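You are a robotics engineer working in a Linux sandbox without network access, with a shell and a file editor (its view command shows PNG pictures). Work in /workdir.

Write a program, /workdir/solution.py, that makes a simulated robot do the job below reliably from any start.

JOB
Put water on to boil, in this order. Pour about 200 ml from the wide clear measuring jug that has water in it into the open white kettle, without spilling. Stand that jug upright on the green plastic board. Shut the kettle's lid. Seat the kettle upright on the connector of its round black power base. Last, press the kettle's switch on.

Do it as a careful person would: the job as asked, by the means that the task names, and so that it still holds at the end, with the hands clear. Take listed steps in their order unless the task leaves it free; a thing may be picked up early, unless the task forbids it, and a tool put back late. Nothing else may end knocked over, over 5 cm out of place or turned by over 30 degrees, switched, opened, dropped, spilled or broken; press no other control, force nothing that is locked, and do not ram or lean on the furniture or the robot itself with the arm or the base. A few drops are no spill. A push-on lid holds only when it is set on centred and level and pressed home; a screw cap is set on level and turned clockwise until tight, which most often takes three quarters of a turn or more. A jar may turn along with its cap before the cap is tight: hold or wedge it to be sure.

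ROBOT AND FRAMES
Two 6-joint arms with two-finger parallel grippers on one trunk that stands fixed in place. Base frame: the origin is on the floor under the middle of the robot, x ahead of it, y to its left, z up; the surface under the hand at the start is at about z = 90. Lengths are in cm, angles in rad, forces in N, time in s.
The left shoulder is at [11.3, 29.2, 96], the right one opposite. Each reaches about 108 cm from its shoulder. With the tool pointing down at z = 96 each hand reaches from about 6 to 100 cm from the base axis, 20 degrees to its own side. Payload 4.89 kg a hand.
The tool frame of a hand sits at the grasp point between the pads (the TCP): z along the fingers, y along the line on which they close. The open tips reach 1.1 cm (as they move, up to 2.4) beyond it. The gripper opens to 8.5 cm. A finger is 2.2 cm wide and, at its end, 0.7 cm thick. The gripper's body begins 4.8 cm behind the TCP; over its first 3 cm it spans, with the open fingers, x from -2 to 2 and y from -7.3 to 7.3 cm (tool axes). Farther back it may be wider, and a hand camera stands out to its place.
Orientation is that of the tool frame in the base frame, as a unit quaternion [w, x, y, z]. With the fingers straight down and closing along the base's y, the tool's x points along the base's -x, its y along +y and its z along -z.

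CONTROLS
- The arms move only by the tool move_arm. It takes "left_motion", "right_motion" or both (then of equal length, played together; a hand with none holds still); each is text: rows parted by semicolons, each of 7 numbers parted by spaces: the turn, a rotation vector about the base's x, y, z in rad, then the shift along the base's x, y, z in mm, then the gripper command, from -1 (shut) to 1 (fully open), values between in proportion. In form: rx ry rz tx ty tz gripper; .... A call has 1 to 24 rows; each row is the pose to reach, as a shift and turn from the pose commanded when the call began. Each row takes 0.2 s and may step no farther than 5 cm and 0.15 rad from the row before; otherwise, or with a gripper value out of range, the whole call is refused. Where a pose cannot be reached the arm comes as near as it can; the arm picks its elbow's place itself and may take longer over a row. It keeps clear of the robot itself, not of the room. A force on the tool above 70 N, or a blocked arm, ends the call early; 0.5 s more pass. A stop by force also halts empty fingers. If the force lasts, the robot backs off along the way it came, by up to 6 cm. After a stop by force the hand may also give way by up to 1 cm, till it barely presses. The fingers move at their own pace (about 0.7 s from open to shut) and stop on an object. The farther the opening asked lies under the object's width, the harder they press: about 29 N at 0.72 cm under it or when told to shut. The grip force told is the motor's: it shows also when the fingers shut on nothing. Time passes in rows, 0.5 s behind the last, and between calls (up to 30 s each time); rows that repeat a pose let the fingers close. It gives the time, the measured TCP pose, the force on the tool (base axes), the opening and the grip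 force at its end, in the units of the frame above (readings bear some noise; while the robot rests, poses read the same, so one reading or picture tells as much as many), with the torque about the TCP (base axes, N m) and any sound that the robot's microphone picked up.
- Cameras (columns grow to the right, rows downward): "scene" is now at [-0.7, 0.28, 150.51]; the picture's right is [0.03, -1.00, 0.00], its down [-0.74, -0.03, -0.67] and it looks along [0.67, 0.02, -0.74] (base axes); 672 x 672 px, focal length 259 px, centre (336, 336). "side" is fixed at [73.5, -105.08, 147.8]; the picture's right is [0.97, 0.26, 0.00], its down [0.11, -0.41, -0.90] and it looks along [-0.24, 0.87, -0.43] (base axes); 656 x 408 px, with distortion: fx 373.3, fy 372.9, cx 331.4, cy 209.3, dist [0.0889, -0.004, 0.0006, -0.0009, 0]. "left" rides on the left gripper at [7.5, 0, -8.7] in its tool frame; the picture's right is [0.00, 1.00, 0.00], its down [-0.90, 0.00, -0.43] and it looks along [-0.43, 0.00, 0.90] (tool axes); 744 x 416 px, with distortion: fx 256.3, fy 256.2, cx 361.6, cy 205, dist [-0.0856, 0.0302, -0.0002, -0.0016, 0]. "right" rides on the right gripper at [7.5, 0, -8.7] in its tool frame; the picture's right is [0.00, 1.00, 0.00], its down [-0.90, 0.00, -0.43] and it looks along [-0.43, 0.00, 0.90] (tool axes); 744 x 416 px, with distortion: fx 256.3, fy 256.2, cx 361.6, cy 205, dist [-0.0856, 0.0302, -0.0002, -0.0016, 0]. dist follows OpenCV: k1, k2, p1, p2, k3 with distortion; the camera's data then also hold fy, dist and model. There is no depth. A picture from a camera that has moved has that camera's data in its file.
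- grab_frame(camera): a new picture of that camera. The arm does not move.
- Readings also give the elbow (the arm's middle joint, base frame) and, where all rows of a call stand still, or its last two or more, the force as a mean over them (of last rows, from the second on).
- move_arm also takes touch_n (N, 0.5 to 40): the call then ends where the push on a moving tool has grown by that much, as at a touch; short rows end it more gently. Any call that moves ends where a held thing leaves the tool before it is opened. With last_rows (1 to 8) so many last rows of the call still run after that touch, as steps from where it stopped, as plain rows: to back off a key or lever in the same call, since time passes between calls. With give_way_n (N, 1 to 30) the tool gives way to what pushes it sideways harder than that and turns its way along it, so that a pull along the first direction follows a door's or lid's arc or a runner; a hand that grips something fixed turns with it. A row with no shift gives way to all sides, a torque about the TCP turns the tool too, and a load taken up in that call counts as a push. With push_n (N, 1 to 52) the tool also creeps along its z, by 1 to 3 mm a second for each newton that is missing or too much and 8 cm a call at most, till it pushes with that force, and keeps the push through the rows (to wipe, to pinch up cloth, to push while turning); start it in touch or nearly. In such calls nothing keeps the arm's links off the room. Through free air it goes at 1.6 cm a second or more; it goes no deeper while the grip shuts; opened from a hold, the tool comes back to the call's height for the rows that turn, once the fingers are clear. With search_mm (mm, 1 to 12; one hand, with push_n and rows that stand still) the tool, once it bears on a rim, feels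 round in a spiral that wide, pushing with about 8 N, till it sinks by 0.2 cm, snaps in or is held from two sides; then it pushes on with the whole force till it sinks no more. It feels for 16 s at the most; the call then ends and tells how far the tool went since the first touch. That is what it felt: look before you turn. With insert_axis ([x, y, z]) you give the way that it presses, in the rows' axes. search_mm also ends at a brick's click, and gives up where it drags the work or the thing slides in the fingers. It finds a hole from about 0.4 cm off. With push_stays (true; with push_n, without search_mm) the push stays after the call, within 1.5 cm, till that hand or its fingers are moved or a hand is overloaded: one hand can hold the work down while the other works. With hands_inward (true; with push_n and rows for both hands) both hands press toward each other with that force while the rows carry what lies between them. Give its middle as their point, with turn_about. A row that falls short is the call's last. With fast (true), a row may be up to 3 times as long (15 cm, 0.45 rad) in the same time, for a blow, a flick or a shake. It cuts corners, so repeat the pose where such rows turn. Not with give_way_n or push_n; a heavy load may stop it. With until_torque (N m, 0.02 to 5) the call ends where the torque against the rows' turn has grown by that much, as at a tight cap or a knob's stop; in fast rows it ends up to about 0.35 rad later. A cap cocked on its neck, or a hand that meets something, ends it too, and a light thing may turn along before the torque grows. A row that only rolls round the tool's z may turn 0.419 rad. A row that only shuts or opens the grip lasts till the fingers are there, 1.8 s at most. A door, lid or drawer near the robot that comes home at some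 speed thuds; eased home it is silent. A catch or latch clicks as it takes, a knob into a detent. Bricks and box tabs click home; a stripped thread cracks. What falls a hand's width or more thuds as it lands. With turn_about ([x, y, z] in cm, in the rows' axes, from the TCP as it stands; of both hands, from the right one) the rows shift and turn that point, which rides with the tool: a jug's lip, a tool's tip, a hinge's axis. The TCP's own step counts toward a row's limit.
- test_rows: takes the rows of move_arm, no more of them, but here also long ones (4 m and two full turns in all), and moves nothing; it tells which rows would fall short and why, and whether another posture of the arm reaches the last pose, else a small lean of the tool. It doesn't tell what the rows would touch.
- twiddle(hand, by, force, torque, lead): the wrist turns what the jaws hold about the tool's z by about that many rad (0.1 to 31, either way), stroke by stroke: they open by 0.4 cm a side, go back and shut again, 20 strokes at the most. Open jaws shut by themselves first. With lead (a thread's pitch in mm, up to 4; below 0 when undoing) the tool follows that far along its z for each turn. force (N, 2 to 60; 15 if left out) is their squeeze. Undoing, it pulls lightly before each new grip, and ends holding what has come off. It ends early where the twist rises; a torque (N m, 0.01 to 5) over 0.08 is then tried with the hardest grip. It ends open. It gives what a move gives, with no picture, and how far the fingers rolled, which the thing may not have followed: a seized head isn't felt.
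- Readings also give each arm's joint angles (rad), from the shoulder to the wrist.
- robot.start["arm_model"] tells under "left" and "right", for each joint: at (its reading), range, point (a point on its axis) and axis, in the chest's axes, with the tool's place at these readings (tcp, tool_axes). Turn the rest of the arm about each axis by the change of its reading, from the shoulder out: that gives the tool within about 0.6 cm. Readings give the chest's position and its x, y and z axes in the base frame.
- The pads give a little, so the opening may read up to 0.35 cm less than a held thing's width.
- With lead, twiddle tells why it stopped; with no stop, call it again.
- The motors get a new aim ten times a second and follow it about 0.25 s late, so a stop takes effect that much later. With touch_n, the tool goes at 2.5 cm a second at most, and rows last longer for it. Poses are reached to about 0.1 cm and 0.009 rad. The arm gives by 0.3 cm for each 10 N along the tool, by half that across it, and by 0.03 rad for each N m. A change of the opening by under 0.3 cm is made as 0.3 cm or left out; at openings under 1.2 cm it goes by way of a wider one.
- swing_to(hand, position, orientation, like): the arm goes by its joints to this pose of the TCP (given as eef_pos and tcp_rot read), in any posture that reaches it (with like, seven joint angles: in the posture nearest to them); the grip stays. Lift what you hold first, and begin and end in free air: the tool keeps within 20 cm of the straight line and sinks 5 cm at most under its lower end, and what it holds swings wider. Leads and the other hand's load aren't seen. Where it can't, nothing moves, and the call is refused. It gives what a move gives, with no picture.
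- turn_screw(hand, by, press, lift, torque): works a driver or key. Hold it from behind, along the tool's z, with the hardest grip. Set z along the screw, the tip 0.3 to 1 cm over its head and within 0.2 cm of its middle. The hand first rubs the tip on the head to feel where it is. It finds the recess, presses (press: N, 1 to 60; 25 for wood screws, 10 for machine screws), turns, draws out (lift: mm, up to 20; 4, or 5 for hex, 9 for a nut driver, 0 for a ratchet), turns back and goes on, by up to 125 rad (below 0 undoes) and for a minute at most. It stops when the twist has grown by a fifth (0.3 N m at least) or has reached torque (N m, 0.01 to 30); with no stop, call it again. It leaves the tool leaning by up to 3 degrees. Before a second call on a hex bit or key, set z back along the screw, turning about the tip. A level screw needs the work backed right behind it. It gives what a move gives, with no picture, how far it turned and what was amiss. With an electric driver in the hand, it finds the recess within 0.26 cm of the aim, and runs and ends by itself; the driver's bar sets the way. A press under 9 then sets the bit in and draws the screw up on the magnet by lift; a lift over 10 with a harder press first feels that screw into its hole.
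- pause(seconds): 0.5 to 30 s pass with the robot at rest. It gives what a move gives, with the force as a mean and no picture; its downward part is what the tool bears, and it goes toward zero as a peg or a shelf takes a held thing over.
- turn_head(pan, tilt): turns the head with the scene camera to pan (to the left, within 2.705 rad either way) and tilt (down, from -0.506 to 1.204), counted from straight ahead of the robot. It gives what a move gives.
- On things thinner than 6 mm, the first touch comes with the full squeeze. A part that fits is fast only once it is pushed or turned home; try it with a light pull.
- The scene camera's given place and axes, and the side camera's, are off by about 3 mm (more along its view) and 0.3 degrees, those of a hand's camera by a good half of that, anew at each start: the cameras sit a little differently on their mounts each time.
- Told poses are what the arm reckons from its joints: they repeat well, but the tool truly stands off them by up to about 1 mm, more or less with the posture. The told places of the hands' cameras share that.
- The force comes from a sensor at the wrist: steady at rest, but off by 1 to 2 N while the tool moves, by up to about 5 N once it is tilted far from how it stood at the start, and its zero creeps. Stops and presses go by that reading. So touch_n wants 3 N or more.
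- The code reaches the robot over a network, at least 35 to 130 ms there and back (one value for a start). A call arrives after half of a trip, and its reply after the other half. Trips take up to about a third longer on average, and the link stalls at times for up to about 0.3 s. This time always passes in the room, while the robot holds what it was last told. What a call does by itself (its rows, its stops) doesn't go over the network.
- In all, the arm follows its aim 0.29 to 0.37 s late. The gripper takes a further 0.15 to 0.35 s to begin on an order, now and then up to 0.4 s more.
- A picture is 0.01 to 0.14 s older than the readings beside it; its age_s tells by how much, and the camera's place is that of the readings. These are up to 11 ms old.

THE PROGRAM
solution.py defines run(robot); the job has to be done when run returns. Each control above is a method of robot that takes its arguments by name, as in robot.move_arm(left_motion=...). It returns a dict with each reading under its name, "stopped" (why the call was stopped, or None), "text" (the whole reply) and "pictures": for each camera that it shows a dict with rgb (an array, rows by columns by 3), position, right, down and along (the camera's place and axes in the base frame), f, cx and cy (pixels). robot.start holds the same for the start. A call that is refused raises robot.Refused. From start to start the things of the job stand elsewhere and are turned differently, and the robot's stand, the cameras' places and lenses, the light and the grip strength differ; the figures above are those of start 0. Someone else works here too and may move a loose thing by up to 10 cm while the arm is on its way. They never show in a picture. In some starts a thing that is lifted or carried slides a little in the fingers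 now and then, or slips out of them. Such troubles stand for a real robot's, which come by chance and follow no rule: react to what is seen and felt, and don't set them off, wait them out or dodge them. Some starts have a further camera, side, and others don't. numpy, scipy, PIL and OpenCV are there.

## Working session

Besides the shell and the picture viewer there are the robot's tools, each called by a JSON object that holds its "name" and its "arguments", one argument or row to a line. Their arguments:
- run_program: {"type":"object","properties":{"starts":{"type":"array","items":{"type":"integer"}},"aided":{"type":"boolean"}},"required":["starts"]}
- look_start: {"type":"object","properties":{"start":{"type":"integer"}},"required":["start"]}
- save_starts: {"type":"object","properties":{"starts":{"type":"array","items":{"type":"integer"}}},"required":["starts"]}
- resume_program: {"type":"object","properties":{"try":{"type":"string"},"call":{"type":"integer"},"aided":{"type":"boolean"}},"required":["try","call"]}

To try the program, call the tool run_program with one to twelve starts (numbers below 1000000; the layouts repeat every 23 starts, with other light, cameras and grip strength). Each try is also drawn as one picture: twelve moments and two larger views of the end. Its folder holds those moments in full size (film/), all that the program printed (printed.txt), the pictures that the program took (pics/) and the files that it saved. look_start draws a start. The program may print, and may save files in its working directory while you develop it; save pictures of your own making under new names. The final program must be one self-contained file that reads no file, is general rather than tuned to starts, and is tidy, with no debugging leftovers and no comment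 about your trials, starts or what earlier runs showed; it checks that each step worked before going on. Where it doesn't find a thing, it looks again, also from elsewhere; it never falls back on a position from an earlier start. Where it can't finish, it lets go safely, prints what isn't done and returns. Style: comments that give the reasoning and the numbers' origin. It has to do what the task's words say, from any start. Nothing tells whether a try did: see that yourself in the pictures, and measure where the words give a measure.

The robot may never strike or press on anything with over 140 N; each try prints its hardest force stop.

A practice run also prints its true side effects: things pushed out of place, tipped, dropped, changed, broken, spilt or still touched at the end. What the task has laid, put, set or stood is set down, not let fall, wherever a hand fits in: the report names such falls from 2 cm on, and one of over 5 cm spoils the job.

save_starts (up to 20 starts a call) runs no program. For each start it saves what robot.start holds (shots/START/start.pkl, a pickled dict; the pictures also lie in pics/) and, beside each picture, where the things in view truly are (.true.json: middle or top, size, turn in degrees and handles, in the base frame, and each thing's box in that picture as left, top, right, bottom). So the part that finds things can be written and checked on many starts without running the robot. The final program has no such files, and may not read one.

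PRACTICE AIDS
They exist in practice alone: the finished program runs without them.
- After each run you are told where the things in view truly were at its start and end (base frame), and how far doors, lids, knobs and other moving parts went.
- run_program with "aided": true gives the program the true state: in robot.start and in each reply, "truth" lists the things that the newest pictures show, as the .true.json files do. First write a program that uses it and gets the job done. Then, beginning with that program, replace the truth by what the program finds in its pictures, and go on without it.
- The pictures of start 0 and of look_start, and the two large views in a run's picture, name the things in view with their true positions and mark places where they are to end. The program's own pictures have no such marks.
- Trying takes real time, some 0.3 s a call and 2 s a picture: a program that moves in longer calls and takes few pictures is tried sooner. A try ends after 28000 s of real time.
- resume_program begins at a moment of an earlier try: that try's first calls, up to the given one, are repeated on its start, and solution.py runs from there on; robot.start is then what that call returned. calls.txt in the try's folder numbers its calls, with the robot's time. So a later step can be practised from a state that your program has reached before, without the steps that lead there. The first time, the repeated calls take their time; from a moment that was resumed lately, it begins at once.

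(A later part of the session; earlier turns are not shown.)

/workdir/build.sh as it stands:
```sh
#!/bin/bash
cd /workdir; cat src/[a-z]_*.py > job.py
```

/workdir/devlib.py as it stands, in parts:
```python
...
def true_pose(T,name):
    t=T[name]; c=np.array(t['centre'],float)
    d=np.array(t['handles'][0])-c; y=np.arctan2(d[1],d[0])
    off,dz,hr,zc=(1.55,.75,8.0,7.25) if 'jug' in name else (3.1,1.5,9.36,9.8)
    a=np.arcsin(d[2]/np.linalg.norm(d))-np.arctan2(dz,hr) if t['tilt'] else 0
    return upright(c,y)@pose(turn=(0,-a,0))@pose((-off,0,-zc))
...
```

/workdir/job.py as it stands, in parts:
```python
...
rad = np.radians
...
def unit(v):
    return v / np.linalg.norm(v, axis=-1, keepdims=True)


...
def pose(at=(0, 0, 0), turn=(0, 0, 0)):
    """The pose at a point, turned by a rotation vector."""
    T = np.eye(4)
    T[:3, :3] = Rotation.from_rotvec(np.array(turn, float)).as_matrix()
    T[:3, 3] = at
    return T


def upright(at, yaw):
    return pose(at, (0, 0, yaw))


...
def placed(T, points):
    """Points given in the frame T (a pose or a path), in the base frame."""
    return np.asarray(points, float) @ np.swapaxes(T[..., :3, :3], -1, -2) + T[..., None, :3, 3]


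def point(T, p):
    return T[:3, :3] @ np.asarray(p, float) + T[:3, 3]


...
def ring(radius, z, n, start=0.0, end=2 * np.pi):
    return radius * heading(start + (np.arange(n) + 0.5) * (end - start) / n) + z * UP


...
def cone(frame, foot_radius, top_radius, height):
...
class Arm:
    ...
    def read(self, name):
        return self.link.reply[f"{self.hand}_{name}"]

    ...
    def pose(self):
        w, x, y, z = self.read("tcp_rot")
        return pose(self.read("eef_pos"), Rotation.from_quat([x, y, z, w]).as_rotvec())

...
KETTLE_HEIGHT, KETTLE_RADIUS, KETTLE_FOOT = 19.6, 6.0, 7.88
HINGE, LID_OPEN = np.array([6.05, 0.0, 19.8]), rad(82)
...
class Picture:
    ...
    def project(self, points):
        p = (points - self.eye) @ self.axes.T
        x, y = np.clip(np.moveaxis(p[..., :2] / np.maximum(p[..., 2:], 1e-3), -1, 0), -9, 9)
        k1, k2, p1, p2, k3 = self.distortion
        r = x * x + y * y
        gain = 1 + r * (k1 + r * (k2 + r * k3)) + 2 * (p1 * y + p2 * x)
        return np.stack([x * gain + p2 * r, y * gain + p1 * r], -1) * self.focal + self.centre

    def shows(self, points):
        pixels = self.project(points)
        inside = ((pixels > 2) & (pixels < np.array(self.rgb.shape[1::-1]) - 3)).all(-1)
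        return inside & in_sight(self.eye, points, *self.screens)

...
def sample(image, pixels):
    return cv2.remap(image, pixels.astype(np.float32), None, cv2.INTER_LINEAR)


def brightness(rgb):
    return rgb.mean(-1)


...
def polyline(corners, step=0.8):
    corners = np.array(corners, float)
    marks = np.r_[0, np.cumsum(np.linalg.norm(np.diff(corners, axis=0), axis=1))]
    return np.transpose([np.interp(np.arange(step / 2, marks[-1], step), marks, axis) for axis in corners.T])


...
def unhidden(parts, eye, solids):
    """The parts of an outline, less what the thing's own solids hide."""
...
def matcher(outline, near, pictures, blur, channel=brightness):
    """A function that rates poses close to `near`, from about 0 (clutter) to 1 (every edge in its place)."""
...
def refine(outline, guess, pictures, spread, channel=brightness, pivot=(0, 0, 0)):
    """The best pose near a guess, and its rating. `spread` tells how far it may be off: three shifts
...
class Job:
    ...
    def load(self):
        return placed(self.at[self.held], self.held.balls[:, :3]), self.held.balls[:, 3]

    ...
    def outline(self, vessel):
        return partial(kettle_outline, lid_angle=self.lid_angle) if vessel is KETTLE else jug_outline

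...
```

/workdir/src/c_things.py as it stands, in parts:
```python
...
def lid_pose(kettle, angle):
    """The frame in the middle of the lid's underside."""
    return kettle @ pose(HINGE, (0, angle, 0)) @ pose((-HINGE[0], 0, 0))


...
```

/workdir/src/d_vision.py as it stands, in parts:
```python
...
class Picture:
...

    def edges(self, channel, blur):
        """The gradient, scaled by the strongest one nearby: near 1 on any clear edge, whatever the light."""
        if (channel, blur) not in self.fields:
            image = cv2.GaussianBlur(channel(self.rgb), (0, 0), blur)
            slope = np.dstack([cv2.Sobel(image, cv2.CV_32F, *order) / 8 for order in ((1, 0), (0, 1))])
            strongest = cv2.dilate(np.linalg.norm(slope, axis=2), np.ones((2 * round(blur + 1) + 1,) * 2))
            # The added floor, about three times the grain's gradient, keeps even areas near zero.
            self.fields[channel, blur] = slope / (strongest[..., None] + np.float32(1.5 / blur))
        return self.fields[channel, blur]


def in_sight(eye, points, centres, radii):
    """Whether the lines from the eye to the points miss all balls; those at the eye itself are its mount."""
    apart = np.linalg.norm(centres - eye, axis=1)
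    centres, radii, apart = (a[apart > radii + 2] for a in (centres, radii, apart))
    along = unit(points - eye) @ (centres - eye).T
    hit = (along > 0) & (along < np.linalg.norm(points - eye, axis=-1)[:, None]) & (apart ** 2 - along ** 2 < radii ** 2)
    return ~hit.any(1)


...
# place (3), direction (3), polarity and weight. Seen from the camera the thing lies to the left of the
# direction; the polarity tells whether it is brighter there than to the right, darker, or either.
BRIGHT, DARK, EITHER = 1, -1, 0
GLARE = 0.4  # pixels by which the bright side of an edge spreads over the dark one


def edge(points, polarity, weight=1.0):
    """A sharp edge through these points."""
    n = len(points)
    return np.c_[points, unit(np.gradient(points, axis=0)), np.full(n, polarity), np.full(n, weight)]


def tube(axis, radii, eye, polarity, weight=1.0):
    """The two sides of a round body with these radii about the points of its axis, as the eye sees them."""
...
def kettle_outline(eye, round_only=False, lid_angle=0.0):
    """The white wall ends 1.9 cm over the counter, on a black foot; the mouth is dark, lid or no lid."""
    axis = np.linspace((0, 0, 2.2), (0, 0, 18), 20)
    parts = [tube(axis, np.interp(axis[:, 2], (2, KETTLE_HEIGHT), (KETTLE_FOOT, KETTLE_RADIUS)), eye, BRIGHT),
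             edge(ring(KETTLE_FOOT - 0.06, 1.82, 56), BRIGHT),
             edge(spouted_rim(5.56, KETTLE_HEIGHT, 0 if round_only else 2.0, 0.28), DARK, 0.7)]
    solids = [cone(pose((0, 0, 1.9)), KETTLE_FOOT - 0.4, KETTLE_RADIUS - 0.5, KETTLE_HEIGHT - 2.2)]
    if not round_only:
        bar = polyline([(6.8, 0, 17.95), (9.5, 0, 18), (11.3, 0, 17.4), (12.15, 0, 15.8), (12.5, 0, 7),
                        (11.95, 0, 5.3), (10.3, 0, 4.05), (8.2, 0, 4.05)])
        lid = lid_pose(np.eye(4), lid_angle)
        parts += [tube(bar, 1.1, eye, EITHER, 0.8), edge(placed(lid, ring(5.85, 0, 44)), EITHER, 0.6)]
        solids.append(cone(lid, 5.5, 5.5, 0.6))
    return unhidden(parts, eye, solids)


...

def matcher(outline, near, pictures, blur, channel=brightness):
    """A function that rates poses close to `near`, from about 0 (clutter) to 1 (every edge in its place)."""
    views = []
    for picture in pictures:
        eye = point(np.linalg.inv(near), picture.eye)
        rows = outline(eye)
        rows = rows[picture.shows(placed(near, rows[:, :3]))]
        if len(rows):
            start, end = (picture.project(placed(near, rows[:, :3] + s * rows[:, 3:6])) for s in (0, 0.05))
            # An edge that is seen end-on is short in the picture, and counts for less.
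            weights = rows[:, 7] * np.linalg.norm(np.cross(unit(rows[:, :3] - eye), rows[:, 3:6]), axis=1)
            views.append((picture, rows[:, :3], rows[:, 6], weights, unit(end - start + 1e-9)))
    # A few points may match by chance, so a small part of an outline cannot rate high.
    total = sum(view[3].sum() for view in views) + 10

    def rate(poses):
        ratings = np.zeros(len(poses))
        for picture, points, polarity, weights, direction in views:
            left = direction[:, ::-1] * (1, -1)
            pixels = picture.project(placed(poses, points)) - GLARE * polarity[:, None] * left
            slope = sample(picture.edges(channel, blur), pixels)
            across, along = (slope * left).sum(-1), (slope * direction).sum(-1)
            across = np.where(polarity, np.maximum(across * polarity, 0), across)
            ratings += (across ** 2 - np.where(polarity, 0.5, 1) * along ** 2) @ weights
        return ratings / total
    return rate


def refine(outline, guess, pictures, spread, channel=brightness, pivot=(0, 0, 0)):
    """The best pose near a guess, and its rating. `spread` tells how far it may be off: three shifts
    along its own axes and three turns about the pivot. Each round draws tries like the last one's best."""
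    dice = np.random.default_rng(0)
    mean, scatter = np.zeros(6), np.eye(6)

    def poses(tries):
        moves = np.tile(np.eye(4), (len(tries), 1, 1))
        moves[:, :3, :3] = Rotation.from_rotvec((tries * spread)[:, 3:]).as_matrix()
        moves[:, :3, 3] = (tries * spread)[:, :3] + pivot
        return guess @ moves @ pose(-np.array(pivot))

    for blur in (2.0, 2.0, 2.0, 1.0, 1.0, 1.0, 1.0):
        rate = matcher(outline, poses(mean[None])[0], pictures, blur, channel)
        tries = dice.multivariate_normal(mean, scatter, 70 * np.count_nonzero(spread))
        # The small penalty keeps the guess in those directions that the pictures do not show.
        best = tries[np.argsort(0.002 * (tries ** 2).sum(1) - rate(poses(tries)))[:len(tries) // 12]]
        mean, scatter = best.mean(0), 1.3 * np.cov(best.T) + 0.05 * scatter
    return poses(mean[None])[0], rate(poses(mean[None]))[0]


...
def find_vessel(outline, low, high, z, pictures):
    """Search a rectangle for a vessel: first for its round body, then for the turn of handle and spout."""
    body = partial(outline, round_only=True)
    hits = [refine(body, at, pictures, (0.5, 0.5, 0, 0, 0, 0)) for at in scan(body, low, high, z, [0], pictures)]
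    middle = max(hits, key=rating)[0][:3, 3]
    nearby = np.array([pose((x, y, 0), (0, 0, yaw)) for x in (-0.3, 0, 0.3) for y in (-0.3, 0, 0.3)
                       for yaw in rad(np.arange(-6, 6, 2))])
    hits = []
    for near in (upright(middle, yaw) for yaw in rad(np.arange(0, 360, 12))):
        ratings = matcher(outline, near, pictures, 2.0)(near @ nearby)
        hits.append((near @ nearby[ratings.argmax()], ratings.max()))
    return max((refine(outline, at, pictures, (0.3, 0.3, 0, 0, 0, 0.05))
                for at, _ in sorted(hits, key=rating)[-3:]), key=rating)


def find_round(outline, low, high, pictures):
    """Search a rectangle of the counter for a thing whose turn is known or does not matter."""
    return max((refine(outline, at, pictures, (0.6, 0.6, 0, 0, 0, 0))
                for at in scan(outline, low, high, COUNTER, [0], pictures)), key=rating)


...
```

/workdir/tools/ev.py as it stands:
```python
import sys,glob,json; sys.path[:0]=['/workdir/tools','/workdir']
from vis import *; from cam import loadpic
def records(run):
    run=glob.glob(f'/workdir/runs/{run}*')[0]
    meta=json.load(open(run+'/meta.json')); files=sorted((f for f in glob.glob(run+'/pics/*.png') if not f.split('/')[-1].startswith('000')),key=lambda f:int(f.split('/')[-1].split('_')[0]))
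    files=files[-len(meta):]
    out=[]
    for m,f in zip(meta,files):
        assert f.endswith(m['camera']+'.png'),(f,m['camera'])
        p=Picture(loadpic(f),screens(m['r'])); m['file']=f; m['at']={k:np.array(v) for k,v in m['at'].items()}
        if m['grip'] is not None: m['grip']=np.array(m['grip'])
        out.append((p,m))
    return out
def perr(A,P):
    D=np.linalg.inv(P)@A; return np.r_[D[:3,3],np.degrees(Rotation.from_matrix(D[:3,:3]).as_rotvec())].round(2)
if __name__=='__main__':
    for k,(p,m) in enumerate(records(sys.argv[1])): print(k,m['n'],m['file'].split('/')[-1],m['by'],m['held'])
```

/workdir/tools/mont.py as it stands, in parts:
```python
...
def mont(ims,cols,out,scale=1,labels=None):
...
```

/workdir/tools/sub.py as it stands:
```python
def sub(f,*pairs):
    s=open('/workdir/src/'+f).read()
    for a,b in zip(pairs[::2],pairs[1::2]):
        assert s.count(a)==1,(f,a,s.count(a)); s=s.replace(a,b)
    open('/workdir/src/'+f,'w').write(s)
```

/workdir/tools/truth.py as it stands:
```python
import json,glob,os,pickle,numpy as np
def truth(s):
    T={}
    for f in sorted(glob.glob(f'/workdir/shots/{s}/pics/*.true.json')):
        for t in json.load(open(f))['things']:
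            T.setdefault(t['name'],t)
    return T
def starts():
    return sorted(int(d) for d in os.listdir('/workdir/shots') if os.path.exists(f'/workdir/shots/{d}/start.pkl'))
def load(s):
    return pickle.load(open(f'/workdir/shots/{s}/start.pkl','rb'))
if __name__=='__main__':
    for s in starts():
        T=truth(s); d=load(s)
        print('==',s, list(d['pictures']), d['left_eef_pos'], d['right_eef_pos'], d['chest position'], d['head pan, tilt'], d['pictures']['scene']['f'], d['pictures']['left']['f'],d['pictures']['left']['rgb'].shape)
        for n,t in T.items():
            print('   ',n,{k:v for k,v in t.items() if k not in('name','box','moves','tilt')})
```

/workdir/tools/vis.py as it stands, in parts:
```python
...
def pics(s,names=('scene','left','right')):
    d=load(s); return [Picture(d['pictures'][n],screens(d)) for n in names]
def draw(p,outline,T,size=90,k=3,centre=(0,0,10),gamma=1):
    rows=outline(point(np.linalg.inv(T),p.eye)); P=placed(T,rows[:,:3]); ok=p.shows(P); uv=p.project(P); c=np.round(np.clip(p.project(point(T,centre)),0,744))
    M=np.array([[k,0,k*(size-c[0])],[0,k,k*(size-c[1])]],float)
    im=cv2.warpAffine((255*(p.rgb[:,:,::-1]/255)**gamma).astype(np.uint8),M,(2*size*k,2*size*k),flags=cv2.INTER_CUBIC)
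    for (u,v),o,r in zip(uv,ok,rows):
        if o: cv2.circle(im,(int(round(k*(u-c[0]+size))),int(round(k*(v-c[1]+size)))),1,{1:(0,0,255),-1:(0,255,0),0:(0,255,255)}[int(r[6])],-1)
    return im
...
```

View /workdir/viz/m1.png

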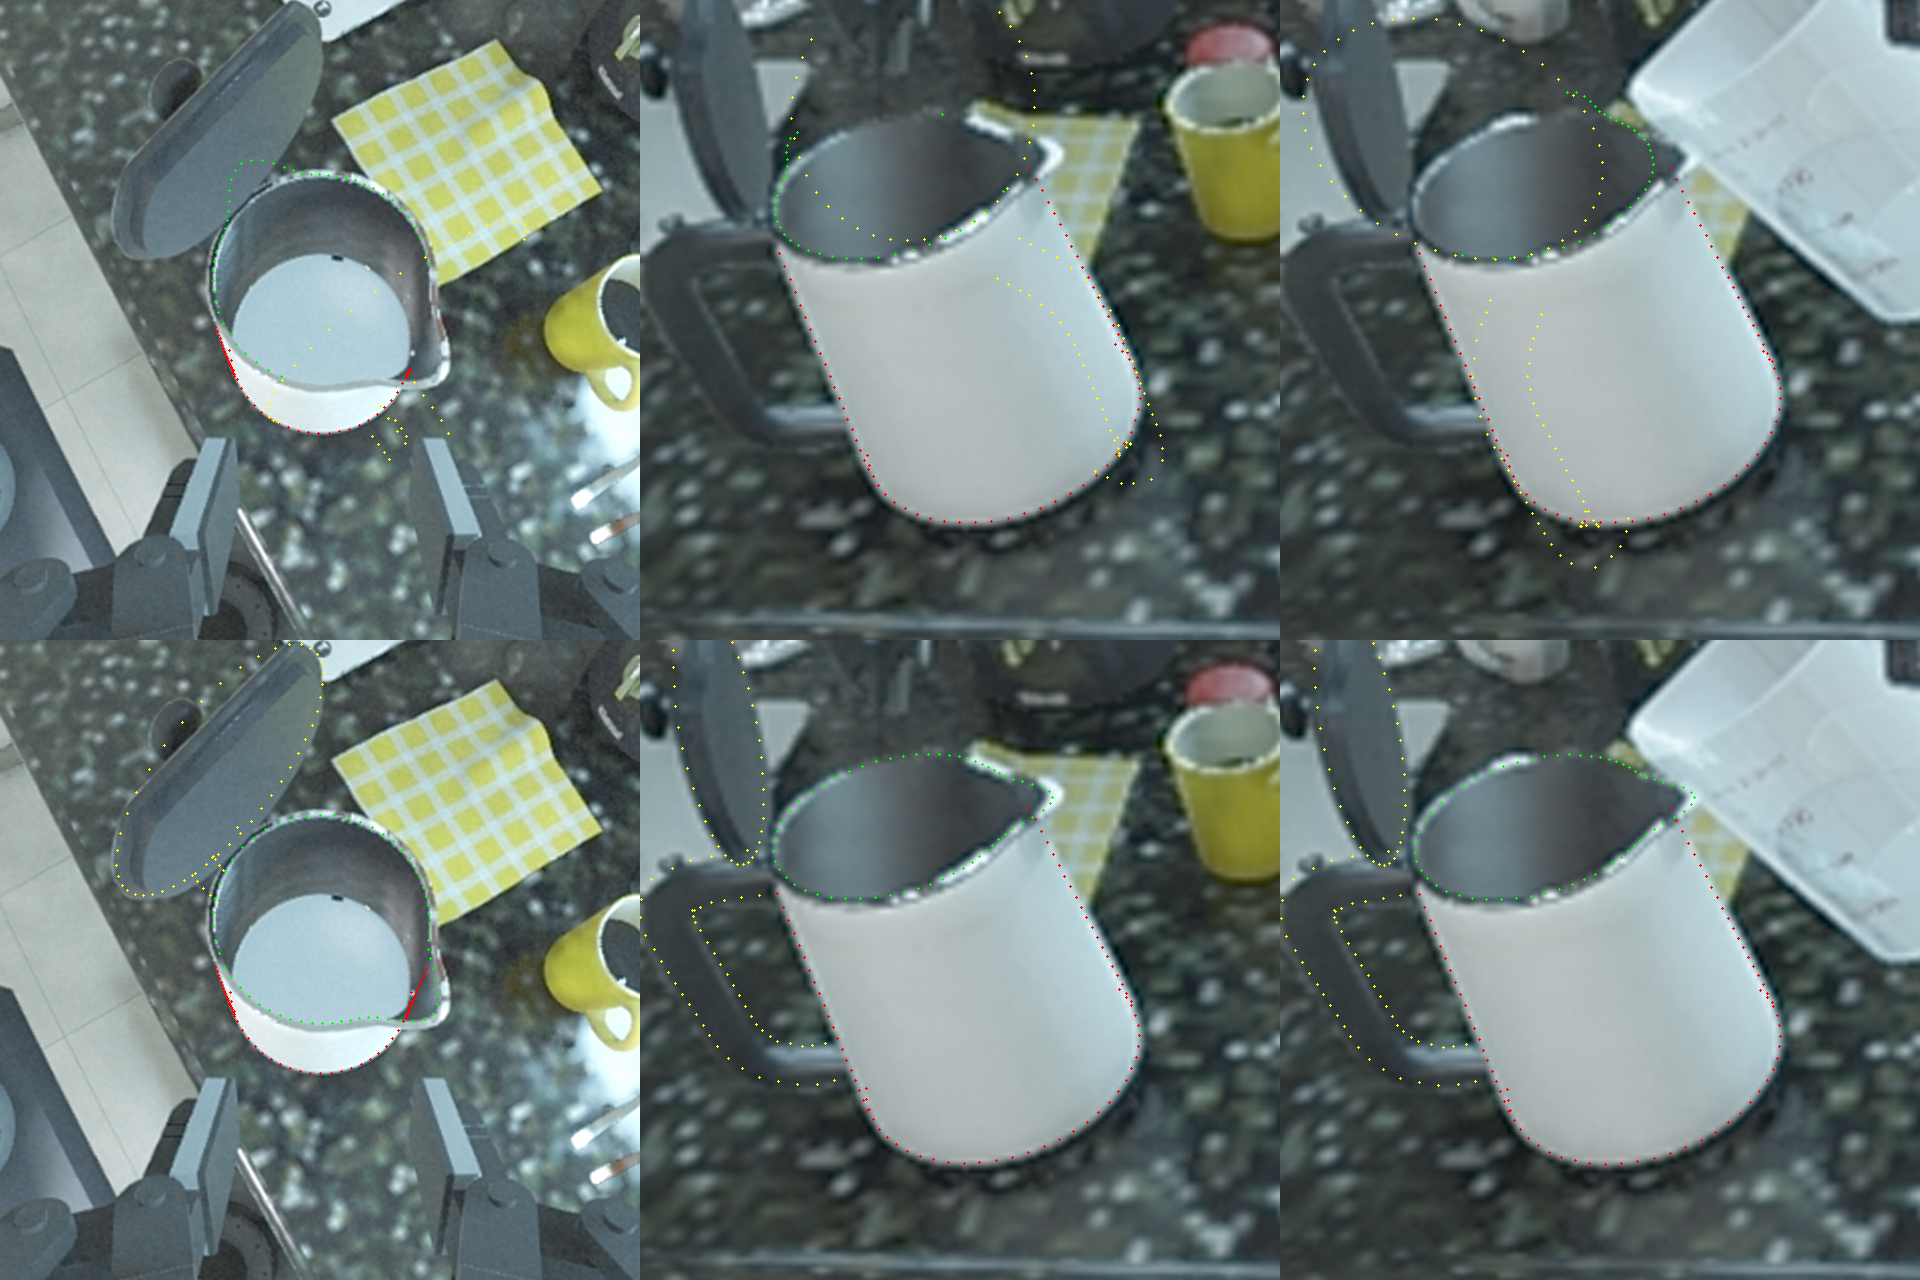

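```bash
cd /workdir; cat > tools/yawtest.py <<'E'
from ev import *
import pickle
def plastic(p):
    g=brightness(p.rgb); s=cv2.GaussianBlur(g,(0,0),1.0)
    sl=np.hypot(cv2.Sobel(s,cv2.CV_32F,1,0),cv2.Sobel(s,cv2.CV_32F,0,1))/8
    return s,cv2.GaussianBlur(sl,(0,0),1.0)
def inner(eye,lid_angle):
    bar=polyline([(7.5, 0, 17.95), (9.5, 0, 18), (11.3, 0, 17.4), (12.15, 0, 15.8), (12.5, 0, 7),(11.95, 0, 5.3), (10.3, 0, 4.05), (8.8, 0, 4.05)],.5)
    lid=lid_pose(np.eye(4),lid_angle)
    P=np.vstack([bar]+[placed(lid,ring(r,0.3,n)) for r,n in((1.5,6),(3,12),(4.5,18))])
    rows=np.c_[P,np.zeros((len(P),4)),np.ones(len(P))]
    return unhidden([rows],eye,[cone(pose((0,0,1.9)),KETTLE_FOOT-.2,KETTLE_RADIUS-.2,KETTLE_HEIGHT-2.2)])[:,:3]
D=[]
for s in starts():
    T=true_pose(truth(s),'kettle')
    for n,p in zip('slr',pics(s)):
        if p.shows(placed(T,np.vstack([ring(7,3,12),ring(7,20,12)]))).mean()>.7: D.append((f'{s}{n}',p,T))
for k in (16,17,6,8):
    p,m=records('009')[k]; D.append((f'r{k}',p,true_pose(m['T'],'kettle')))
ol=partial(kettle_outline,lid_angle=LID_OPEN); out=[]
for name,p,T in D:
    G,r=refine(ol,T,[p],(.25,.25,0,0,0,.02)); g,sl=plastic(p); rec=[]
    for yaw in rad(np.arange(0,360,3)):
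        H=G@upright((0,0,0),yaw); eye=point(np.linalg.inv(H),p.eye)
        rows=ol(eye); rows=rows[p.shows(placed(H,rows[:,:3]))]
        tot=(rows[:,7]*np.linalg.norm(np.cross(unit(rows[:,:3]-eye),rows[:,3:6]),axis=1)).sum()
        P=placed(H,inner(eye,LID_OPEN)); P=P[p.shows(P)] if len(P) else P
        uv=p.project(P)[None]
        rec.append((tot,[matcher(ol,H,[p],b)(H[None])[0]*(tot+10) for b in(1.,2.)],sample(g,uv)[0] if len(P) else np.zeros(0),sample(sl,uv)[0] if len(P) else np.zeros(0),sample(p.rgb,uv)[0] if len(P) else np.zeros((0,3))))
    out.append((name,np.linalg.norm(p.eye-T[:3,3]),rec,np.percentile(g,[50,90,98]))); p.fields.clear()
pickle.dump(out,open('/tmp/yaw.pkl','wb'))
E
cd tools; time OMP_NUM_THREADS=1 python yawtest.py; cat > /tmp/y2.py <<'E'
import pickle,numpy as np
np.set_printoptions(precision=2,suppress=True,linewidth=200)
O=pickle.load(open('/tmp/yaw.pkl','rb')); print(len(O))
def test(f,label):
    m=[]
    for name,d,rec,pc in O:
        s=np.array([f(r) for r in rec]); m.append((s[[0,1,-1]].max()-s[6:-5].max())/np.mean([r[0] for r in rec]))
    m=np.array(m); o=np.argsort(m)[:7]; print(label,'neg',(m<0).sum(),'med',np.median(m).round(3),[(O[k][0],round(m[k],3)) for k in o])
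for b in(0,1):
  for base in(0,.05,.1,.2,.3): test(lambda r:r[1][b]-base*r[0],f'blur{b} base{base}')
T=[np.concatenate([o[2][0][k] for o in O]) for k in(2,3)]; F=[np.concatenate([r[k] for o in O for r in o[2][10:-10:5]]) for k in(2,3)]
gb=[0,10,20,30,45,60,80,110,150,256]; sb=[0,.7,1,1.5,2,3,5,8,100]
a=np.histogram2d(*T,[gb,sb])[0]+1; b=np.histogram2d(*F,[gb,sb])[0]+1
print(np.log((a/a.sum())/(b/b.sum()))); print(a.astype(int))
E
python /tmp/y2.py
```

```text
99
blur0 base0 neg 0 med 0.068 [('26r', np.float64(0.0)), ('r8', np.float64(0.007)), ('9s', np.float64(0.011)), ('26s', np.float64(0.014)), ('32s', np.float64(0.015)), ('3s', np.float64(0.016)), ('33l', np.float64(0.018))]
blur0 base0.05 neg 0 med 0.069 [('r8', np.float64(0.002)), ('9s', np.float64(0.008)), ('26r', np.float64(0.017)), ('32s', np.float64(0.019)), ('0s', np.float64(0.02)), ('26s', np.float64(0.021)), ('33l', np.float64(0.023))]
blur0 base0.1 neg 1 med 0.066 [('r8', np.float64(-0.004)), ('9s', np.float64(0.006)), ('0s', np.float64(0.014)), ('32s', np.float64(0.023)), ('r6', np.float64(0.025)), ('6r', np.float64(0.028)), ('26s', np.float64(0.028))]
blur0 base0.2 neg 1 med 0.063 [('r8', np.float64(-0.015)), ('9s', np.float64(0.001)), ('0s', np.float64(0.004)), ('r16', np.float64(0.013)), ('r6', np.float64(0.015)), ('r17', np.float64(0.017)), ('32s', np.float64(0.019))]
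blur0 base0.3 neg 5 med 0.055 [('r8', np.float64(-0.026)), ('r16', np.float64(-0.008)), ('0s', np.float64(-0.006)), ('4r', np.float64(-0.005)), ('9s', np.float64(-0.003)), ('39r', np.float64(0.001)), ('27r', np.float64(0.001))]
blur1 base0 neg 3 med 0.057 [('32s', np.float64(-0.022)), ('9s', np.float64(-0.021)), ('33l', np.float64(-0.008)), ('r8', np.float64(0.0)), ('26r', np.float64(0.002)), ('0s', np.float64(0.012)), ('29r', np.float64(0.013))]
blur1 base0.05 neg 4 med 0.061 [('9s', np.float64(-0.021)), ('32s', np.float64(-0.019)), ('r8', np.float64(-0.005)), ('33l', np.float64(-0.002)), ('0s', np.float64(0.007)), ('22s', np.float64(0.012)), ('29r', np.float64(0.015))]
blur1 base0.1 neg 3 med 0.062 [('9s', np.float64(-0.022)), ('32s', np.float64(-0.019)), ('r8', np.float64(-0.011)), ('0s', np.float64(0.001)), ('33l', np.float64(0.003)), ('22s', np.float64(0.006)), ('r6', np.float64(0.012))]
blur1 base0.2 neg 5 med 0.058 [('9s', np.float64(-0.023)), ('r8', np.float64(-0.022)), ('32s', np.float64(-0.019)), ('0s', np.float64(-0.01)), ('22s', np.float64(-0.005)), ('r6', np.float64(0.002)), ('r17', np.float64(0.009))]
blur1 base0.3 neg 9 med 0.055 [('r8', np.float64(-0.034)), ('9s', np.float64(-0.026)), ('0s', np.float64(-0.021)), ('32s', np.float64(-0.021)), ('22s', np.float64(-0.017)), ('4r', np.float64(-0.011)), ('r6', np.float64(-0.009))]
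[[ 0.66 -0.13 -1.17 -0.97 -0.99  0.13  0.13  1.35]
 [ 0.04 -1.41 -0.87 -1.53 -2.09 -2.49 -2.32 -3.46]
 [ 1.45  1.28  0.78  0.14 -0.56 -0.76 -0.96 -1.22]
 [ 1.47  1.36  1.33  0.94  0.53 -0.05 -0.34 -0.85]
 [ 1.11  1.18  0.91  0.98  0.85  0.48  0.18 -0.09]
 [ 1.16  0.56 -0.08 -0.23 -0.52 -0.19  0.03  0.04]
 [-3.84 -3.37 -3.14 -2.32 -2.55 -2.27 -0.79 -0.33]
 [-3.35 -3.29 -3.64 -3.48 -3.94 -3.21 -2.65 -1.31]
 [-4.3  -3.87 -4.06 -3.61 -3.76 -3.5  -4.92 -2.06]]
[[  1   1   1   1   1   2   1   1]
 [ 21   6  21  11  10   7   4   1]
 [399 280 300 144 116 112  55  30]
 [837 354 470 290 343 293 175 112]
 [170 111  92  94 145 209 177 252]
 [ 54  29  24  19  30  68  99 316]
 [  1   1   2   4   5  10  45 244]
 [  1   1   1   1   1   6  16  87]
 [  1   1   1   1   1   2   1  25]]
real	3m53.774s
user	3m49.296s
sys	0m1.954s
```

```bash
cd /workdir; cat >> /tmp/y2.py <<'E'
print()
for w in(.1,.2,.4):
  for name,f in (('A',lambda g,s:np.minimum(np.clip((80-g)/15,-1,1),np.clip(1-s/3,-.3,1))),('B',lambda g,s:np.minimum(np.clip((100-g)/25,-1,1),np.clip(1-s/4,-.5,1))),('C',lambda g,s:np.minimum(np.clip((100-g)/25,-1,1),np.clip(1-8*s/(g+1)/.6,-.5,1))),('D',lambda g,s:np.clip((100-g)/25,-1,0))):
    for b in (0,1): test(lambda r:r[1][b]-.05*r[0]+w*f(r[2],r[3]).sum(),f'{name} w{w} blur{b}')
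print(np.array([o[3] for o in O]).T.round())
E
sed -i 's/round(m\[k\],3)/float(round(m[k],3))/' /tmp/y2.py; python /tmp/y2.py | tail -42
```

```text
 [ 21   6  21  11  10   7   4   1]
 [399 280 300 144 116 112  55  30]
 [837 354 470 290 343 293 175 112]
 [170 111  92  94 145 209 177 252]
 [ 54  29  24  19  30  68  99 316]
 [  1   1   2   4   5  10  45 244]
 [  1   1   1   1   1   6  16  87]
 [  1   1   1   1   1   2   1  25]]

A w0.1 blur0 neg 0 med 0.083 [('9s', 0.016), ('26r', 0.025), ('6r', 0.026), ('26s', 0.026), ('3s', 0.029), ('3r', 0.03), ('r8', 0.03)]
A w0.1 blur1 neg 2 med 0.078 [('9s', -0.01), ('32s', -0.001), ('13l', 0.008), ('29r', 0.016), ('r8', 0.018), ('26r', 0.02), ('6r', 0.024)]
B w0.1 blur0 neg 0 med 0.084 [('26r', 0.014), ('9s', 0.014), ('6r', 0.024), ('r8', 0.025), ('26s', 0.026), ('3s', 0.028), ('3r', 0.029)]
B w0.1 blur1 neg 2 med 0.075 [('9s', -0.011), ('32s', -0.002), ('13l', 0.01), ('r8', 0.012), ('29r', 0.016), ('26r', 0.016), ('6r', 0.022)]
C w0.1 blur0 neg 0 med 0.084 [('9s', 0.021), ('26r', 0.025), ('6r', 0.028), ('3r', 0.03), ('26s', 0.031), ('r8', 0.032), ('29r', 0.034)]
C w0.1 blur1 neg 1 med 0.081 [('9s', -0.005), ('32s', 0.002), ('29r', 0.017), ('r8', 0.02), ('26r', 0.021), ('13l', 0.023), ('6r', 0.026)]
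D w0.1 blur0 neg 0 med 0.077 [('9s', 0.011), ('r8', 0.021), ('26s', 0.022), ('26r', 0.022), ('3s', 0.025), ('6r', 0.025), ('32s', 0.029)]
D w0.1 blur1 neg 2 med 0.066 [('9s', -0.012), ('32s', -0.007), ('13l', 0.008), ('33l', 0.012), ('29r', 0.015), ('26r', 0.016), ('r8', 0.016)]
A w0.2 blur0 neg 0 med 0.093 [('9s', 0.024), ('6r', 0.026), ('r16', 0.028), ('26r', 0.028), ('3r', 0.03), ('r8', 0.03), ('39r', 0.031)]
A w0.2 blur1 neg 2 med 0.083 [('13l', -0.006), ('9s', -0.002), ('32s', 0.007), ('29r', 0.017), ('r8', 0.017), ('26r', 0.024), ('6r', 0.024)]
B w0.2 blur0 neg 0 med 0.09 [('26r', 0.01), ('r8', 0.019), ('9s', 0.02), ('6r', 0.023), ('3r', 0.027), ('26s', 0.032), ('3s', 0.032)]
B w0.2 blur1 neg 1 med 0.084 [('9s', -0.006), ('13l', 0.005), ('r8', 0.007), ('32s', 0.007), ('26r', 0.014), ('29r', 0.017), ('6r', 0.021)]
C w0.2 blur0 neg 0 med 0.094 [('26r', 0.025), ('3r', 0.029), ('6r', 0.031), ('9s', 0.033), ('r8', 0.035), ('29r', 0.036), ('39r', 0.037)]
C w0.2 blur1 neg 0 med 0.087 [('9s', 0.007), ('32s', 0.015), ('29r', 0.02), ('r8', 0.023), ('26r', 0.024), ('3r', 0.027), ('6r', 0.029)]
D w0.2 blur0 neg 0 med 0.076 [('9s', 0.013), ('r8', 0.021), ('26r', 0.022), ('26s', 0.022), ('6r', 0.025), ('3s', 0.026), ('18s', 0.029)]
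D w0.2 blur1 neg 3 med 0.07 [('9s', -0.011), ('32s', -0.004), ('13l', -0.001), ('29r', 0.015), ('26r', 0.016), ('r8', 0.018), ('6r', 0.023)]
A w0.4 blur0 neg 0 med 0.104 [('13l', 0.018), ('26r', 0.023), ('r16', 0.023), ('39r', 0.024), ('26l', 0.024), ('6r', 0.027), ('3r', 0.029)]
A w0.4 blur1 neg 1 med 0.095 [('13l', -0.023), ('9s', 0.014), ('26l', 0.016), ('r8', 0.017), ('29r', 0.021), ('26r', 0.023), ('32s', 0.024)]
B w0.4 blur0 neg 0 med 0.101 [('26r', 0.001), ('26l', 0.005), ('r8', 0.008), ('3l', 0.017), ('6r', 0.021), ('3r', 0.023), ('13l', 0.025)]
B w0.4 blur1 neg 4 med 0.096 [('13l', -0.007), ('26l', -0.006), ('r8', -0.004), ('26r', -0.002), ('9s', 0.007), ('3l', 0.017), ('29r', 0.018)]
C w0.4 blur0 neg 0 med 0.108 [('26r', 0.026), ('9s', 0.028), ('3r', 0.028), ('39r', 0.035), ('6r', 0.037), ('32l', 0.039), ('r8', 0.04)]
C w0.4 blur1 neg 0 med 0.108 [('9s', 0.005), ('32s', 0.022), ('29r', 0.025), ('3r', 0.026), ('17l', 0.027), ('26r', 0.027), ('r8', 0.028)]
D w0.4 blur0 neg 0 med 0.075 [('9s', 0.018), ('r8', 0.021), ('26r', 0.022), ('26s', 0.023), ('13l', 0.024), ('6r', 0.025), ('3s', 0.027)]
D w0.4 blur1 neg 2 med 0.07 [('13l', -0.019), ('9s', -0.009), ('32s', 0.001), ('29r', 0.015), ('26r', 0.016), ('r8', 0.018), ('6r', 0.023)]
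[[ 79. 119.  76.  68. 100.  62.  62.  84.  71.  73.  73.  72.  81.  80.  83.  68.  70.  66.  78.  80.  73.  80.  76.  84.  92.  84.  83.  97.  79.  73.  84.  69.  75.  86.  78.  62.  87.  79.  90.
   66.  70.  76.  71.  85.  73.  74.  81.  70.  73.  94.  83.  79.  86.  85.  77.  95.  69.  79.  90.  68.  69.  71.  71.  71.  81.  77.  73.  80.  72.  82.  95.  91.  87.  90.  80.  73.  94.  79.
   90.  68.  80.  91.  88.  65.  88.  71.  60.  85.  62.  68.  72.  74.  72.  81.  87.  71.  82.  85.  84.]
 [181. 182. 151. 173. 166. 131. 153. 137. 157. 179. 120. 137. 198. 138. 152. 180. 114. 128. 199. 129. 187. 139. 156. 190. 171. 163. 194. 160. 158. 174. 135. 139. 176. 142. 152. 170. 141. 189. 171.
  146. 182. 131. 170. 142. 140. 169. 134. 138. 164. 157. 162. 187. 142. 164. 180. 151. 137. 180. 146. 138. 176. 121. 153. 173. 136. 149. 180. 130. 141. 201. 152. 186. 207. 138. 157. 188. 150. 190.
  148. 140. 183. 157. 180. 169. 149. 150. 151. 144. 131. 180. 123. 147. 183. 133. 179. 185. 188. 188. 190.]
 [211. 239. 202. 239. 215. 184. 176. 195. 209. 213. 181. 185. 222. 200. 203. 206. 160. 176. 255. 180. 211. 186. 212. 249. 226. 218. 228. 218. 213. 195. 179. 194. 211. 194. 206. 246. 203. 215. 218.
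  192. 254. 194. 193. 192. 191. 204. 202. 194. 189. 233. 219. 208. 204. 218. 202. 217. 185. 216. 195. 190. 200. 171. 206. 198. 194. 198. 247. 183. 193. 254. 198. 239. 230. 196. 204. 209. 206. 215.
  200. 191. 203. 210. 236. 239. 210. 202. 173. 191. 180. 224. 176. 200. 234. 186. 235. 250. 253. 253. 253.]]
```

```bash
cd /workdir; python - <<'E'
import sys; sys.path[:0]=['tools']
from sub import sub
s=open('/workdir/src/d_vision.py').read()
sub('d_vision.py',
s[s.index('    def edges(self'):s.index('def in_sight')],
'''    def features(self, channel, blur):
        """For each pixel the gradient, scaled by the strongest one nearby so that it is near 1 on any
        clear edge, whatever the light; and how much it looks like black plastic, from -1 to 1."""
        if (channel, blur) not in self.fields:
            image = cv2.GaussianBlur(channel(self.rgb), (0, 0), blur)
            slope = np.dstack([cv2.Sobel(image, cv2.CV_32F, *order) / 8 for order in ((1, 0), (0, 1))])
            steepness = np.linalg.norm(slope, axis=2)
            strongest = cv2.dilate(steepness, np.ones((2 * round(blur + 1) + 1,) * 2))
            # The added floor, about three times the grain's gradient, keeps even areas near zero.
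            slope /= strongest[..., None] + np.float32(1.5 / blur)
            # The plastic stays below a grey of 75 and is even; the stone is as dark, but speckled.
            even = 1 - 13 * blur * cv2.GaussianBlur(steepness, (0, 0), 1) / (np.abs(image) + 1)
            plastic = np.minimum(np.clip((100 - image) / 25, -1, 1), np.clip(even, -0.5, 1))
            self.fields[channel, blur] = np.dstack([slope, plastic]).astype(np.float32)
        return self.fields[channel, blur]


''',
'''# direction; the polarity tells whether it is brighter there than to the right, darker, or either.
BRIGHT, DARK, EITHER = 1, -1, 0
''','''# direction; the polarity tells whether it is brighter there than to the right, darker, or either.
# Points marked PLASTIC lie within a black part instead: its edges hardly show on the dark stone.
BRIGHT, DARK, EITHER, PLASTIC = 1, -1, 0, 2
''',
'''edge(placed(lid, ring(5.85, 0, 44)), EITHER, 0.6)]
''','''edge(placed(lid, ring(5.85, 0, 44)), EITHER, 0.6),
                  edge(bar[1:], PLASTIC, 0.4)]
        parts += [edge(placed(lid, ring(radius, 0.3, 4 * radius)), PLASTIC, 0.3) for radius in (2, 3, 4)]
''',
'''        solids.append(cone(lid, 5.5, 5.5, 0.6))
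''','',
s[s.index('def matcher'):s.index('def refine')],
'''def matcher(outline, near, pictures, blur, channel=brightness, summed=False):
    """A function that rates poses close to `near`, from about 0 (clutter) to 1 (every edge in its place).

    To choose between poses that show different parts, the ratings of the points are summed instead:
    their mean would favour a pose that hides the faint parts.
    """
    views = []
    for picture in pictures:
        eye = point(np.linalg.inv(near), picture.eye)
        rows = outline(eye)
        rows = rows[picture.shows(placed(near, rows[:, :3]))]
        if len(rows):
            start, end = (picture.project(placed(near, rows[:, :3] + s * rows[:, 3:6])) for s in (0, 0.05))
            # An edge that is seen end-on is short in the picture, and counts for less.
            weights = rows[:, 7] * np.linalg.norm(np.cross(unit(rows[:, :3] - eye), rows[:, 3:6]), axis=1)
            views.append((picture, rows[:, :3], rows[:, 6], weights, unit(end - start + 1e-9)))
    # A few points may match by chance, so a small part of an outline cannot rate high.
    total = sum(view[3].sum() for view in views) + 10

    def rate(poses):
        sums = np.zeros(len(poses))
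        for picture, points, polarity, weights, direction in views:
            left = direction[:, ::-1] * (1, -1)
            pixels = picture.project(placed(poses, points)) - GLARE * polarity[:, None] * left
            found = sample(picture.features(channel, blur), pixels)
            across, along = (found[..., :2] * left).sum(-1), (found[..., :2] * direction).sum(-1)
            sums += np.select([polarity == PLASTIC, polarity == EITHER], [found[..., 2], across ** 2 - along ** 2],
                              np.maximum(across * polarity, 0) ** 2 - along ** 2 / 2) @ weights
        return sums - 0.05 * total if summed else sums / total
    return rate


def evidence(outline, at, pictures):
    return matcher(outline, at, pictures, 1.0, summed=True)(at[None])[0]


''',
s[s.index('    hits = []\n    for near in (upright(middle'):s.index('def find_round')],
'''    hits = []
    for near in (upright(middle, yaw) for yaw in rad(np.arange(0, 360, 12))):
        sums = matcher(outline, near, pictures, 1.0, summed=True)(near @ nearby)
        hits.append((near @ nearby[sums.argmax()], sums.max()))
    hits = [refine(outline, at, pictures, (0.25, 0.25, 0, 0, 0, 0.04)) for at, _ in sorted(hits, key=rating)[-3:]]
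    return max(hits, key=lambda hit: evidence(outline, hit[0], pictures))


''',
"for x in (-0.3, 0, 0.3) for y in (-0.3, 0, 0.3)\n                       for yaw in rad(np.arange(-6, 6, 2))])","for x in (-0.2, 0, 0.2) for y in (-0.2, 0, 0.2)\n                       for yaw in rad(np.arange(-6, 6, 1.5))])")
sub('d_vision.py','''        parts += [tube(bar, 1.1, eye, EITHER, 0.8), edge(placed(lid, ring(5.85, 0, 44)), EITHER, 0.6),
                  edge(bar[1:], PLASTIC, 0.4)]
        parts += [edge(placed(lid, ring(radius, 0.3, 4 * radius)), PLASTIC, 0.3) for radius in (2, 3, 4)]
    return unhidden(parts, eye, solids)
''','''        parts += [tube(bar, 1.1, eye, EITHER, 0.8), edge(bar[1:], PLASTIC, 0.4),
                  edge(placed(lid, ring(5.85, 0, 44)), EITHER, 0.6)]
        parts = [unhidden(parts, eye, [cone(lid, 5.5, 5.5, 0.6)])]
        parts += [edge(placed(lid, ring(radius, 0.3, 4 * radius)), PLASTIC, 0.3) for radius in (2, 3, 4)]
    return unhidden(parts, eye, [cone(pose((0, 0, 1.9)), KETTLE_FOOT - 0.4, KETTLE_RADIUS - 0.5, KETTLE_HEIGHT - 2.2)])
''','''    solids = [cone(pose((0, 0, 1.9)), KETTLE_FOOT - 0.4, KETTLE_RADIUS - 0.5, KETTLE_HEIGHT - 2.2)]
''','')
E
sed -i 's/0:(0,255,255)}/0:(0,255,255),2:(255,0,255)}/' tools/vis.py
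./build.sh; cat > /tmp/t.py <<'E'
import sys; sys.path[:0]=['/workdir/tools']
from ev import *
R=records('009'); ol=partial(kettle_outline,lid_angle=LID_OPEN); ims=[]
for k in (16,17,6,8):
    p,m=R[k]
    P=true_pose(m['T'],'kettle'); t=time.time()
    F,r=find_vessel(ol,P[:2,3]-12,P[:2,3]+12,90,[p]); print(m['camera'],perr(F,P),r,time.time()-t)
E
export OMP_NUM_THREADS=1; python /tmp/t.py; cd tools; (python vis.py scene > /tmp/v1.txt &); python vis.py scene,left,right > /tmp/v2.txt; paste /tmp/v1.txt /tmp/v2.txt
```

```text
left [-0.11  0.1   0.    0.    0.   -6.71] 0.2851454784579659 1.0997564792633057
scene [-0.03  0.37  0.    0.    0.   -2.95] 0.3254325601554939 0.8237497806549072
scene [-0.11  0.4   0.    0.    0.   -1.85] 0.3275402852490501 0.7176179885864258
scene [-0.06  0.4   0.    0.    0.   -3.17] 0.29056717496625817 0.8058373928070068
0 [0.03 0.15 0.74] 0.3 [-0.34 -0.23 -2.23] 0.32 3.3	0 [-0.    0.07 -0.37] 0.35 [-0.11 -0.19 -0.54] 0.3 7.4
1 [-4.2  15.05 18.  ] 0.2 [-0.09  0.48 -0.4 ] 0.36 2.8	1 [-0.08 -0.32 -0.52] 0.31 [-0.13 -0.3   1.16] 0.27 8.0
2 [0.64 0.24 0.13] 0.32 [ 0.63  0.47 -0.32] 0.33 3.1	2 [-0.01 -0.15 -0.82] 0.38 [ 0.13  0.1  -0.02] 0.36 7.1
3 [-0.11  0.12 -0.98] 0.38 [-0.21 -0.14  2.51] 0.46 2.8	3 [ 0.18  0.01 -0.93] 0.39 [ 0.05 -0.15  2.88] 0.46 8.1
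4 [-12.41  27.73 169.81] 0.2 [-0.02  0.33 -2.15] 0.35 2.7	4 [-0.15 -0.19  0.73] 0.24 [-0.22 -0.2  -0.38] 0.29 8.7
6 [-0.28 -0.07 -1.03] 0.41 [-0.63 -0.17 -0.72] 0.38 2.4	6 [-0.02 -0.1   0.5 ] 0.33 [-0.09  0.21  1.09] 0.29 7.6
9 [12.05 -6.65 44.25] 0.25 [-0.04  0.02  2.3 ] 0.29 3.3	9 [-0.04 -0.02  0.1 ] 0.43 [-0.06 -0.03  0.36] 0.37 5.0
10 [  15.46   -2.34 -159.98] 0.21 [ 0.83 -0.08  0.19] 0.43 2.8	10 [-0.31 -0.05 -0.31] 0.33 [-0.36 -0.14  0.07] 0.29 6.7
11 [-6.55 16.63 17.65] 0.25 [-0.07  0.14  0.41] 0.36 3.2	11 [ 0.03 -0.14  0.56] 0.41 [ 0.   -0.    0.39] 0.39 7.0
13 [-15.53  21.24  65.25] 0.17 [ 0.55  0.16 -0.4 ] 0.35 3.0	13 [ 0.28 -0.13  0.32] 0.25 [ 0.01 -0.22  0.39] 0.32 5.9
14 [ -6.87  17.   152.43] 0.2 [-0.19  0.03 -0.7 ] 0.39 3.1	14 [ 0.17 -0.04  0.16] 0.42 [0.08 0.04 0.35] 0.4 6.5
15 [ 16.74  -2.02 -75.39] 0.19 [-0.48  0.15  0.98] 0.32 3.4	15 [-0.26 -0.15  0.41] 0.32 [-0.39 -0.03  0.84] 0.27 6.2
16 [ 14.53   3.35 117.6 ] 0.21 [ 0.1  -0.08 -0.19] 0.44 4.9	16 [-0.02  0.17  0.66] 0.3 [ 0.02 -0.08 -0.14] 0.41 5.2
17 [ 17.33   1.38 -29.61] 0.23 [0.23 0.32 0.63] 0.29 3.8	17 [-0.12 -0.03 -0.35] 0.33 [-0.11 -0.07  0.16] 0.36 6.0
18 [-12.6   24.94 -34.63] 0.19 [-0.11  0.11 -1.65] 0.39 3.0	18 [-0.17 -0.01  0.59] 0.35 [-0.24 -0.09 -1.14] 0.35 6.5
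19 [ 0.19  0.05 -0.39] 0.35 [ 0.05 -0.18  2.82] 0.43 1.8	19 [-0.03 -0.08 -0.65] 0.42 [-0.22 -0.28  0.97] 0.39 7.4
20 [0.15 0.52 0.27] 0.52 [ 0.24  0.31 -2.43] 0.35 1.9	20 [-0.05  0.23  0.61] 0.39 [-0.04 -0.02 -0.28] 0.33 7.1
21 [20.13  2.09 83.28] 0.24 [-0.04  0.13  0.46] 0.39 2.2	21 [-0.02 -0.21 -0.45] 0.37 [-0.11 -0.09  0.56] 0.34 8.7
22 [  -9.     32.06 -132.81] 0.22 [-0.26  0.35 -3.04] 0.32 3.1	22 [-0.25 -0.04 -0.21] 0.23 [-0.25 -0.26 -1.5 ] 0.29 9.0
23 [0.03 0.41 1.16] 0.31 [-0.36  0.21 -2.1 ] 0.34 3.2	23 [ 0.09 -0.06 -0.22] 0.38 [-0.12 -0.07  0.8 ] 0.34 5.7
24 [-4.29 14.71 18.  ] 0.2 [-0.3   0.06  0.16] 0.36 2.8	24 [0.08 0.06 0.15] 0.37 [-0.08 -0.03 -0.55] 0.3 4.9
25 [ 0.28 -0.32 -0.53] 0.36 [ 0.39 -0.33 -1.3 ] 0.33 2.2	25 [ 0.02 -0.15  0.17] 0.39 [-0.08  0.08  0.03] 0.31 6.3
26 [-0.23  0.26 -1.05] 0.38 [-0.09  0.17  1.36] 0.45 2.8	26 [-0.01 -0.04 -1.76] 0.41 [ 0.02 -0.09 -0.28] 0.43 5.7
27 [-12.1   27.43 169.32] 0.2 [-0.08  0.19  5.94] 0.34 2.5	27 [-0.43  0.04 -0.67] 0.24 [-0.37  0.12  1.5 ] 0.32 5.3
28 [ -7.91  35.21 -45.1 ] 0.18 [0.23 0.36 0.27] 0.37 1.7	28 [-0.09  0.1  -0.14] 0.35 [0.17 0.25 1.57] 0.37 5.2
29 [ 0.14  0.1  -0.97] 0.41 [ 0.1   0.   -0.69] 0.36 2.6	29 [ 0.12  0.06 -0.32] 0.39 [-0.02 -0.11  1.25] 0.34 5.3
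32 [11.95 -6.36 45.41] 0.23 [-0.21  0.29  1.59] 0.31 2.4	32 [ 0.04  0.25 -0.44] 0.36 [-0.16  0.27  0.41] 0.34 5.4
33 [  14.2    -2.45 -128.91] 0.22 [-0.06  0.17 -0.  ] 0.45 2.0	33 [-0.06 -0.24  0.99] 0.26 [0.   0.23 0.3 ] 0.36 5.8
34 [-6.48 15.94 18.04] 0.23 [-0.13 -0.57  0.69] 0.35 2.0	34 [-0.13 -0.14 -0.29] 0.34 [-0.12 -0.03 -0.62] 0.3 5.5
36 [-15.38  21.01  65.57] 0.17 [ 0.23 -0.33  0.39] 0.31 2.2	36 [-0.03 -0.03 -0.03] 0.34 [-0.08  0.05 -0.  ] 0.27 6.3
37 [0.15 0.33 1.32] 0.26 [ 0.17  0.32 -0.99] 0.41 2.0	37 [0.14 0.03 0.21] 0.3 [ 0.15  0.18 -0.15] 0.33 5.8
38 [  17.29   -1.23 -141.21] 0.21 [-0.19  0.12 -3.39] 0.31 2.9	38 [-0.04 -0.19 -0.18] 0.29 [ 0.03 -0.25  0.04] 0.25 5.9
39 [ 14.38   3.5  114.51] 0.2 [-0.13  0.15 -0.22] 0.44 2.1	39 [-0.26  0.14 -0.19] 0.3 [-0.35  0.09 -0.02] 0.34 6.3
```

```bash
cd /workdir; cat > /tmp/t.py <<'E'
import sys; sys.path[:0]=['/workdir/tools']
from ev import *
R=records('009'); ims=[]
for k in (4,5,9,10,11,12,13,14):
    p,m=R[k]; im=p.rgb[:330,190:540,::-1].astype(np.uint8)
    g=cv2.createCLAHE(3,(4,4)); im=np.dstack([g.apply(np.ascontiguousarray(im[...,c])) for c in range(3)])
    ims.append(im)
mont(ims,4,'/workdir/viz/m1.png',1.4,[4,5,9,10,11,12,13,14])
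E
python /tmp/t.py
```

```text
(no output)
```

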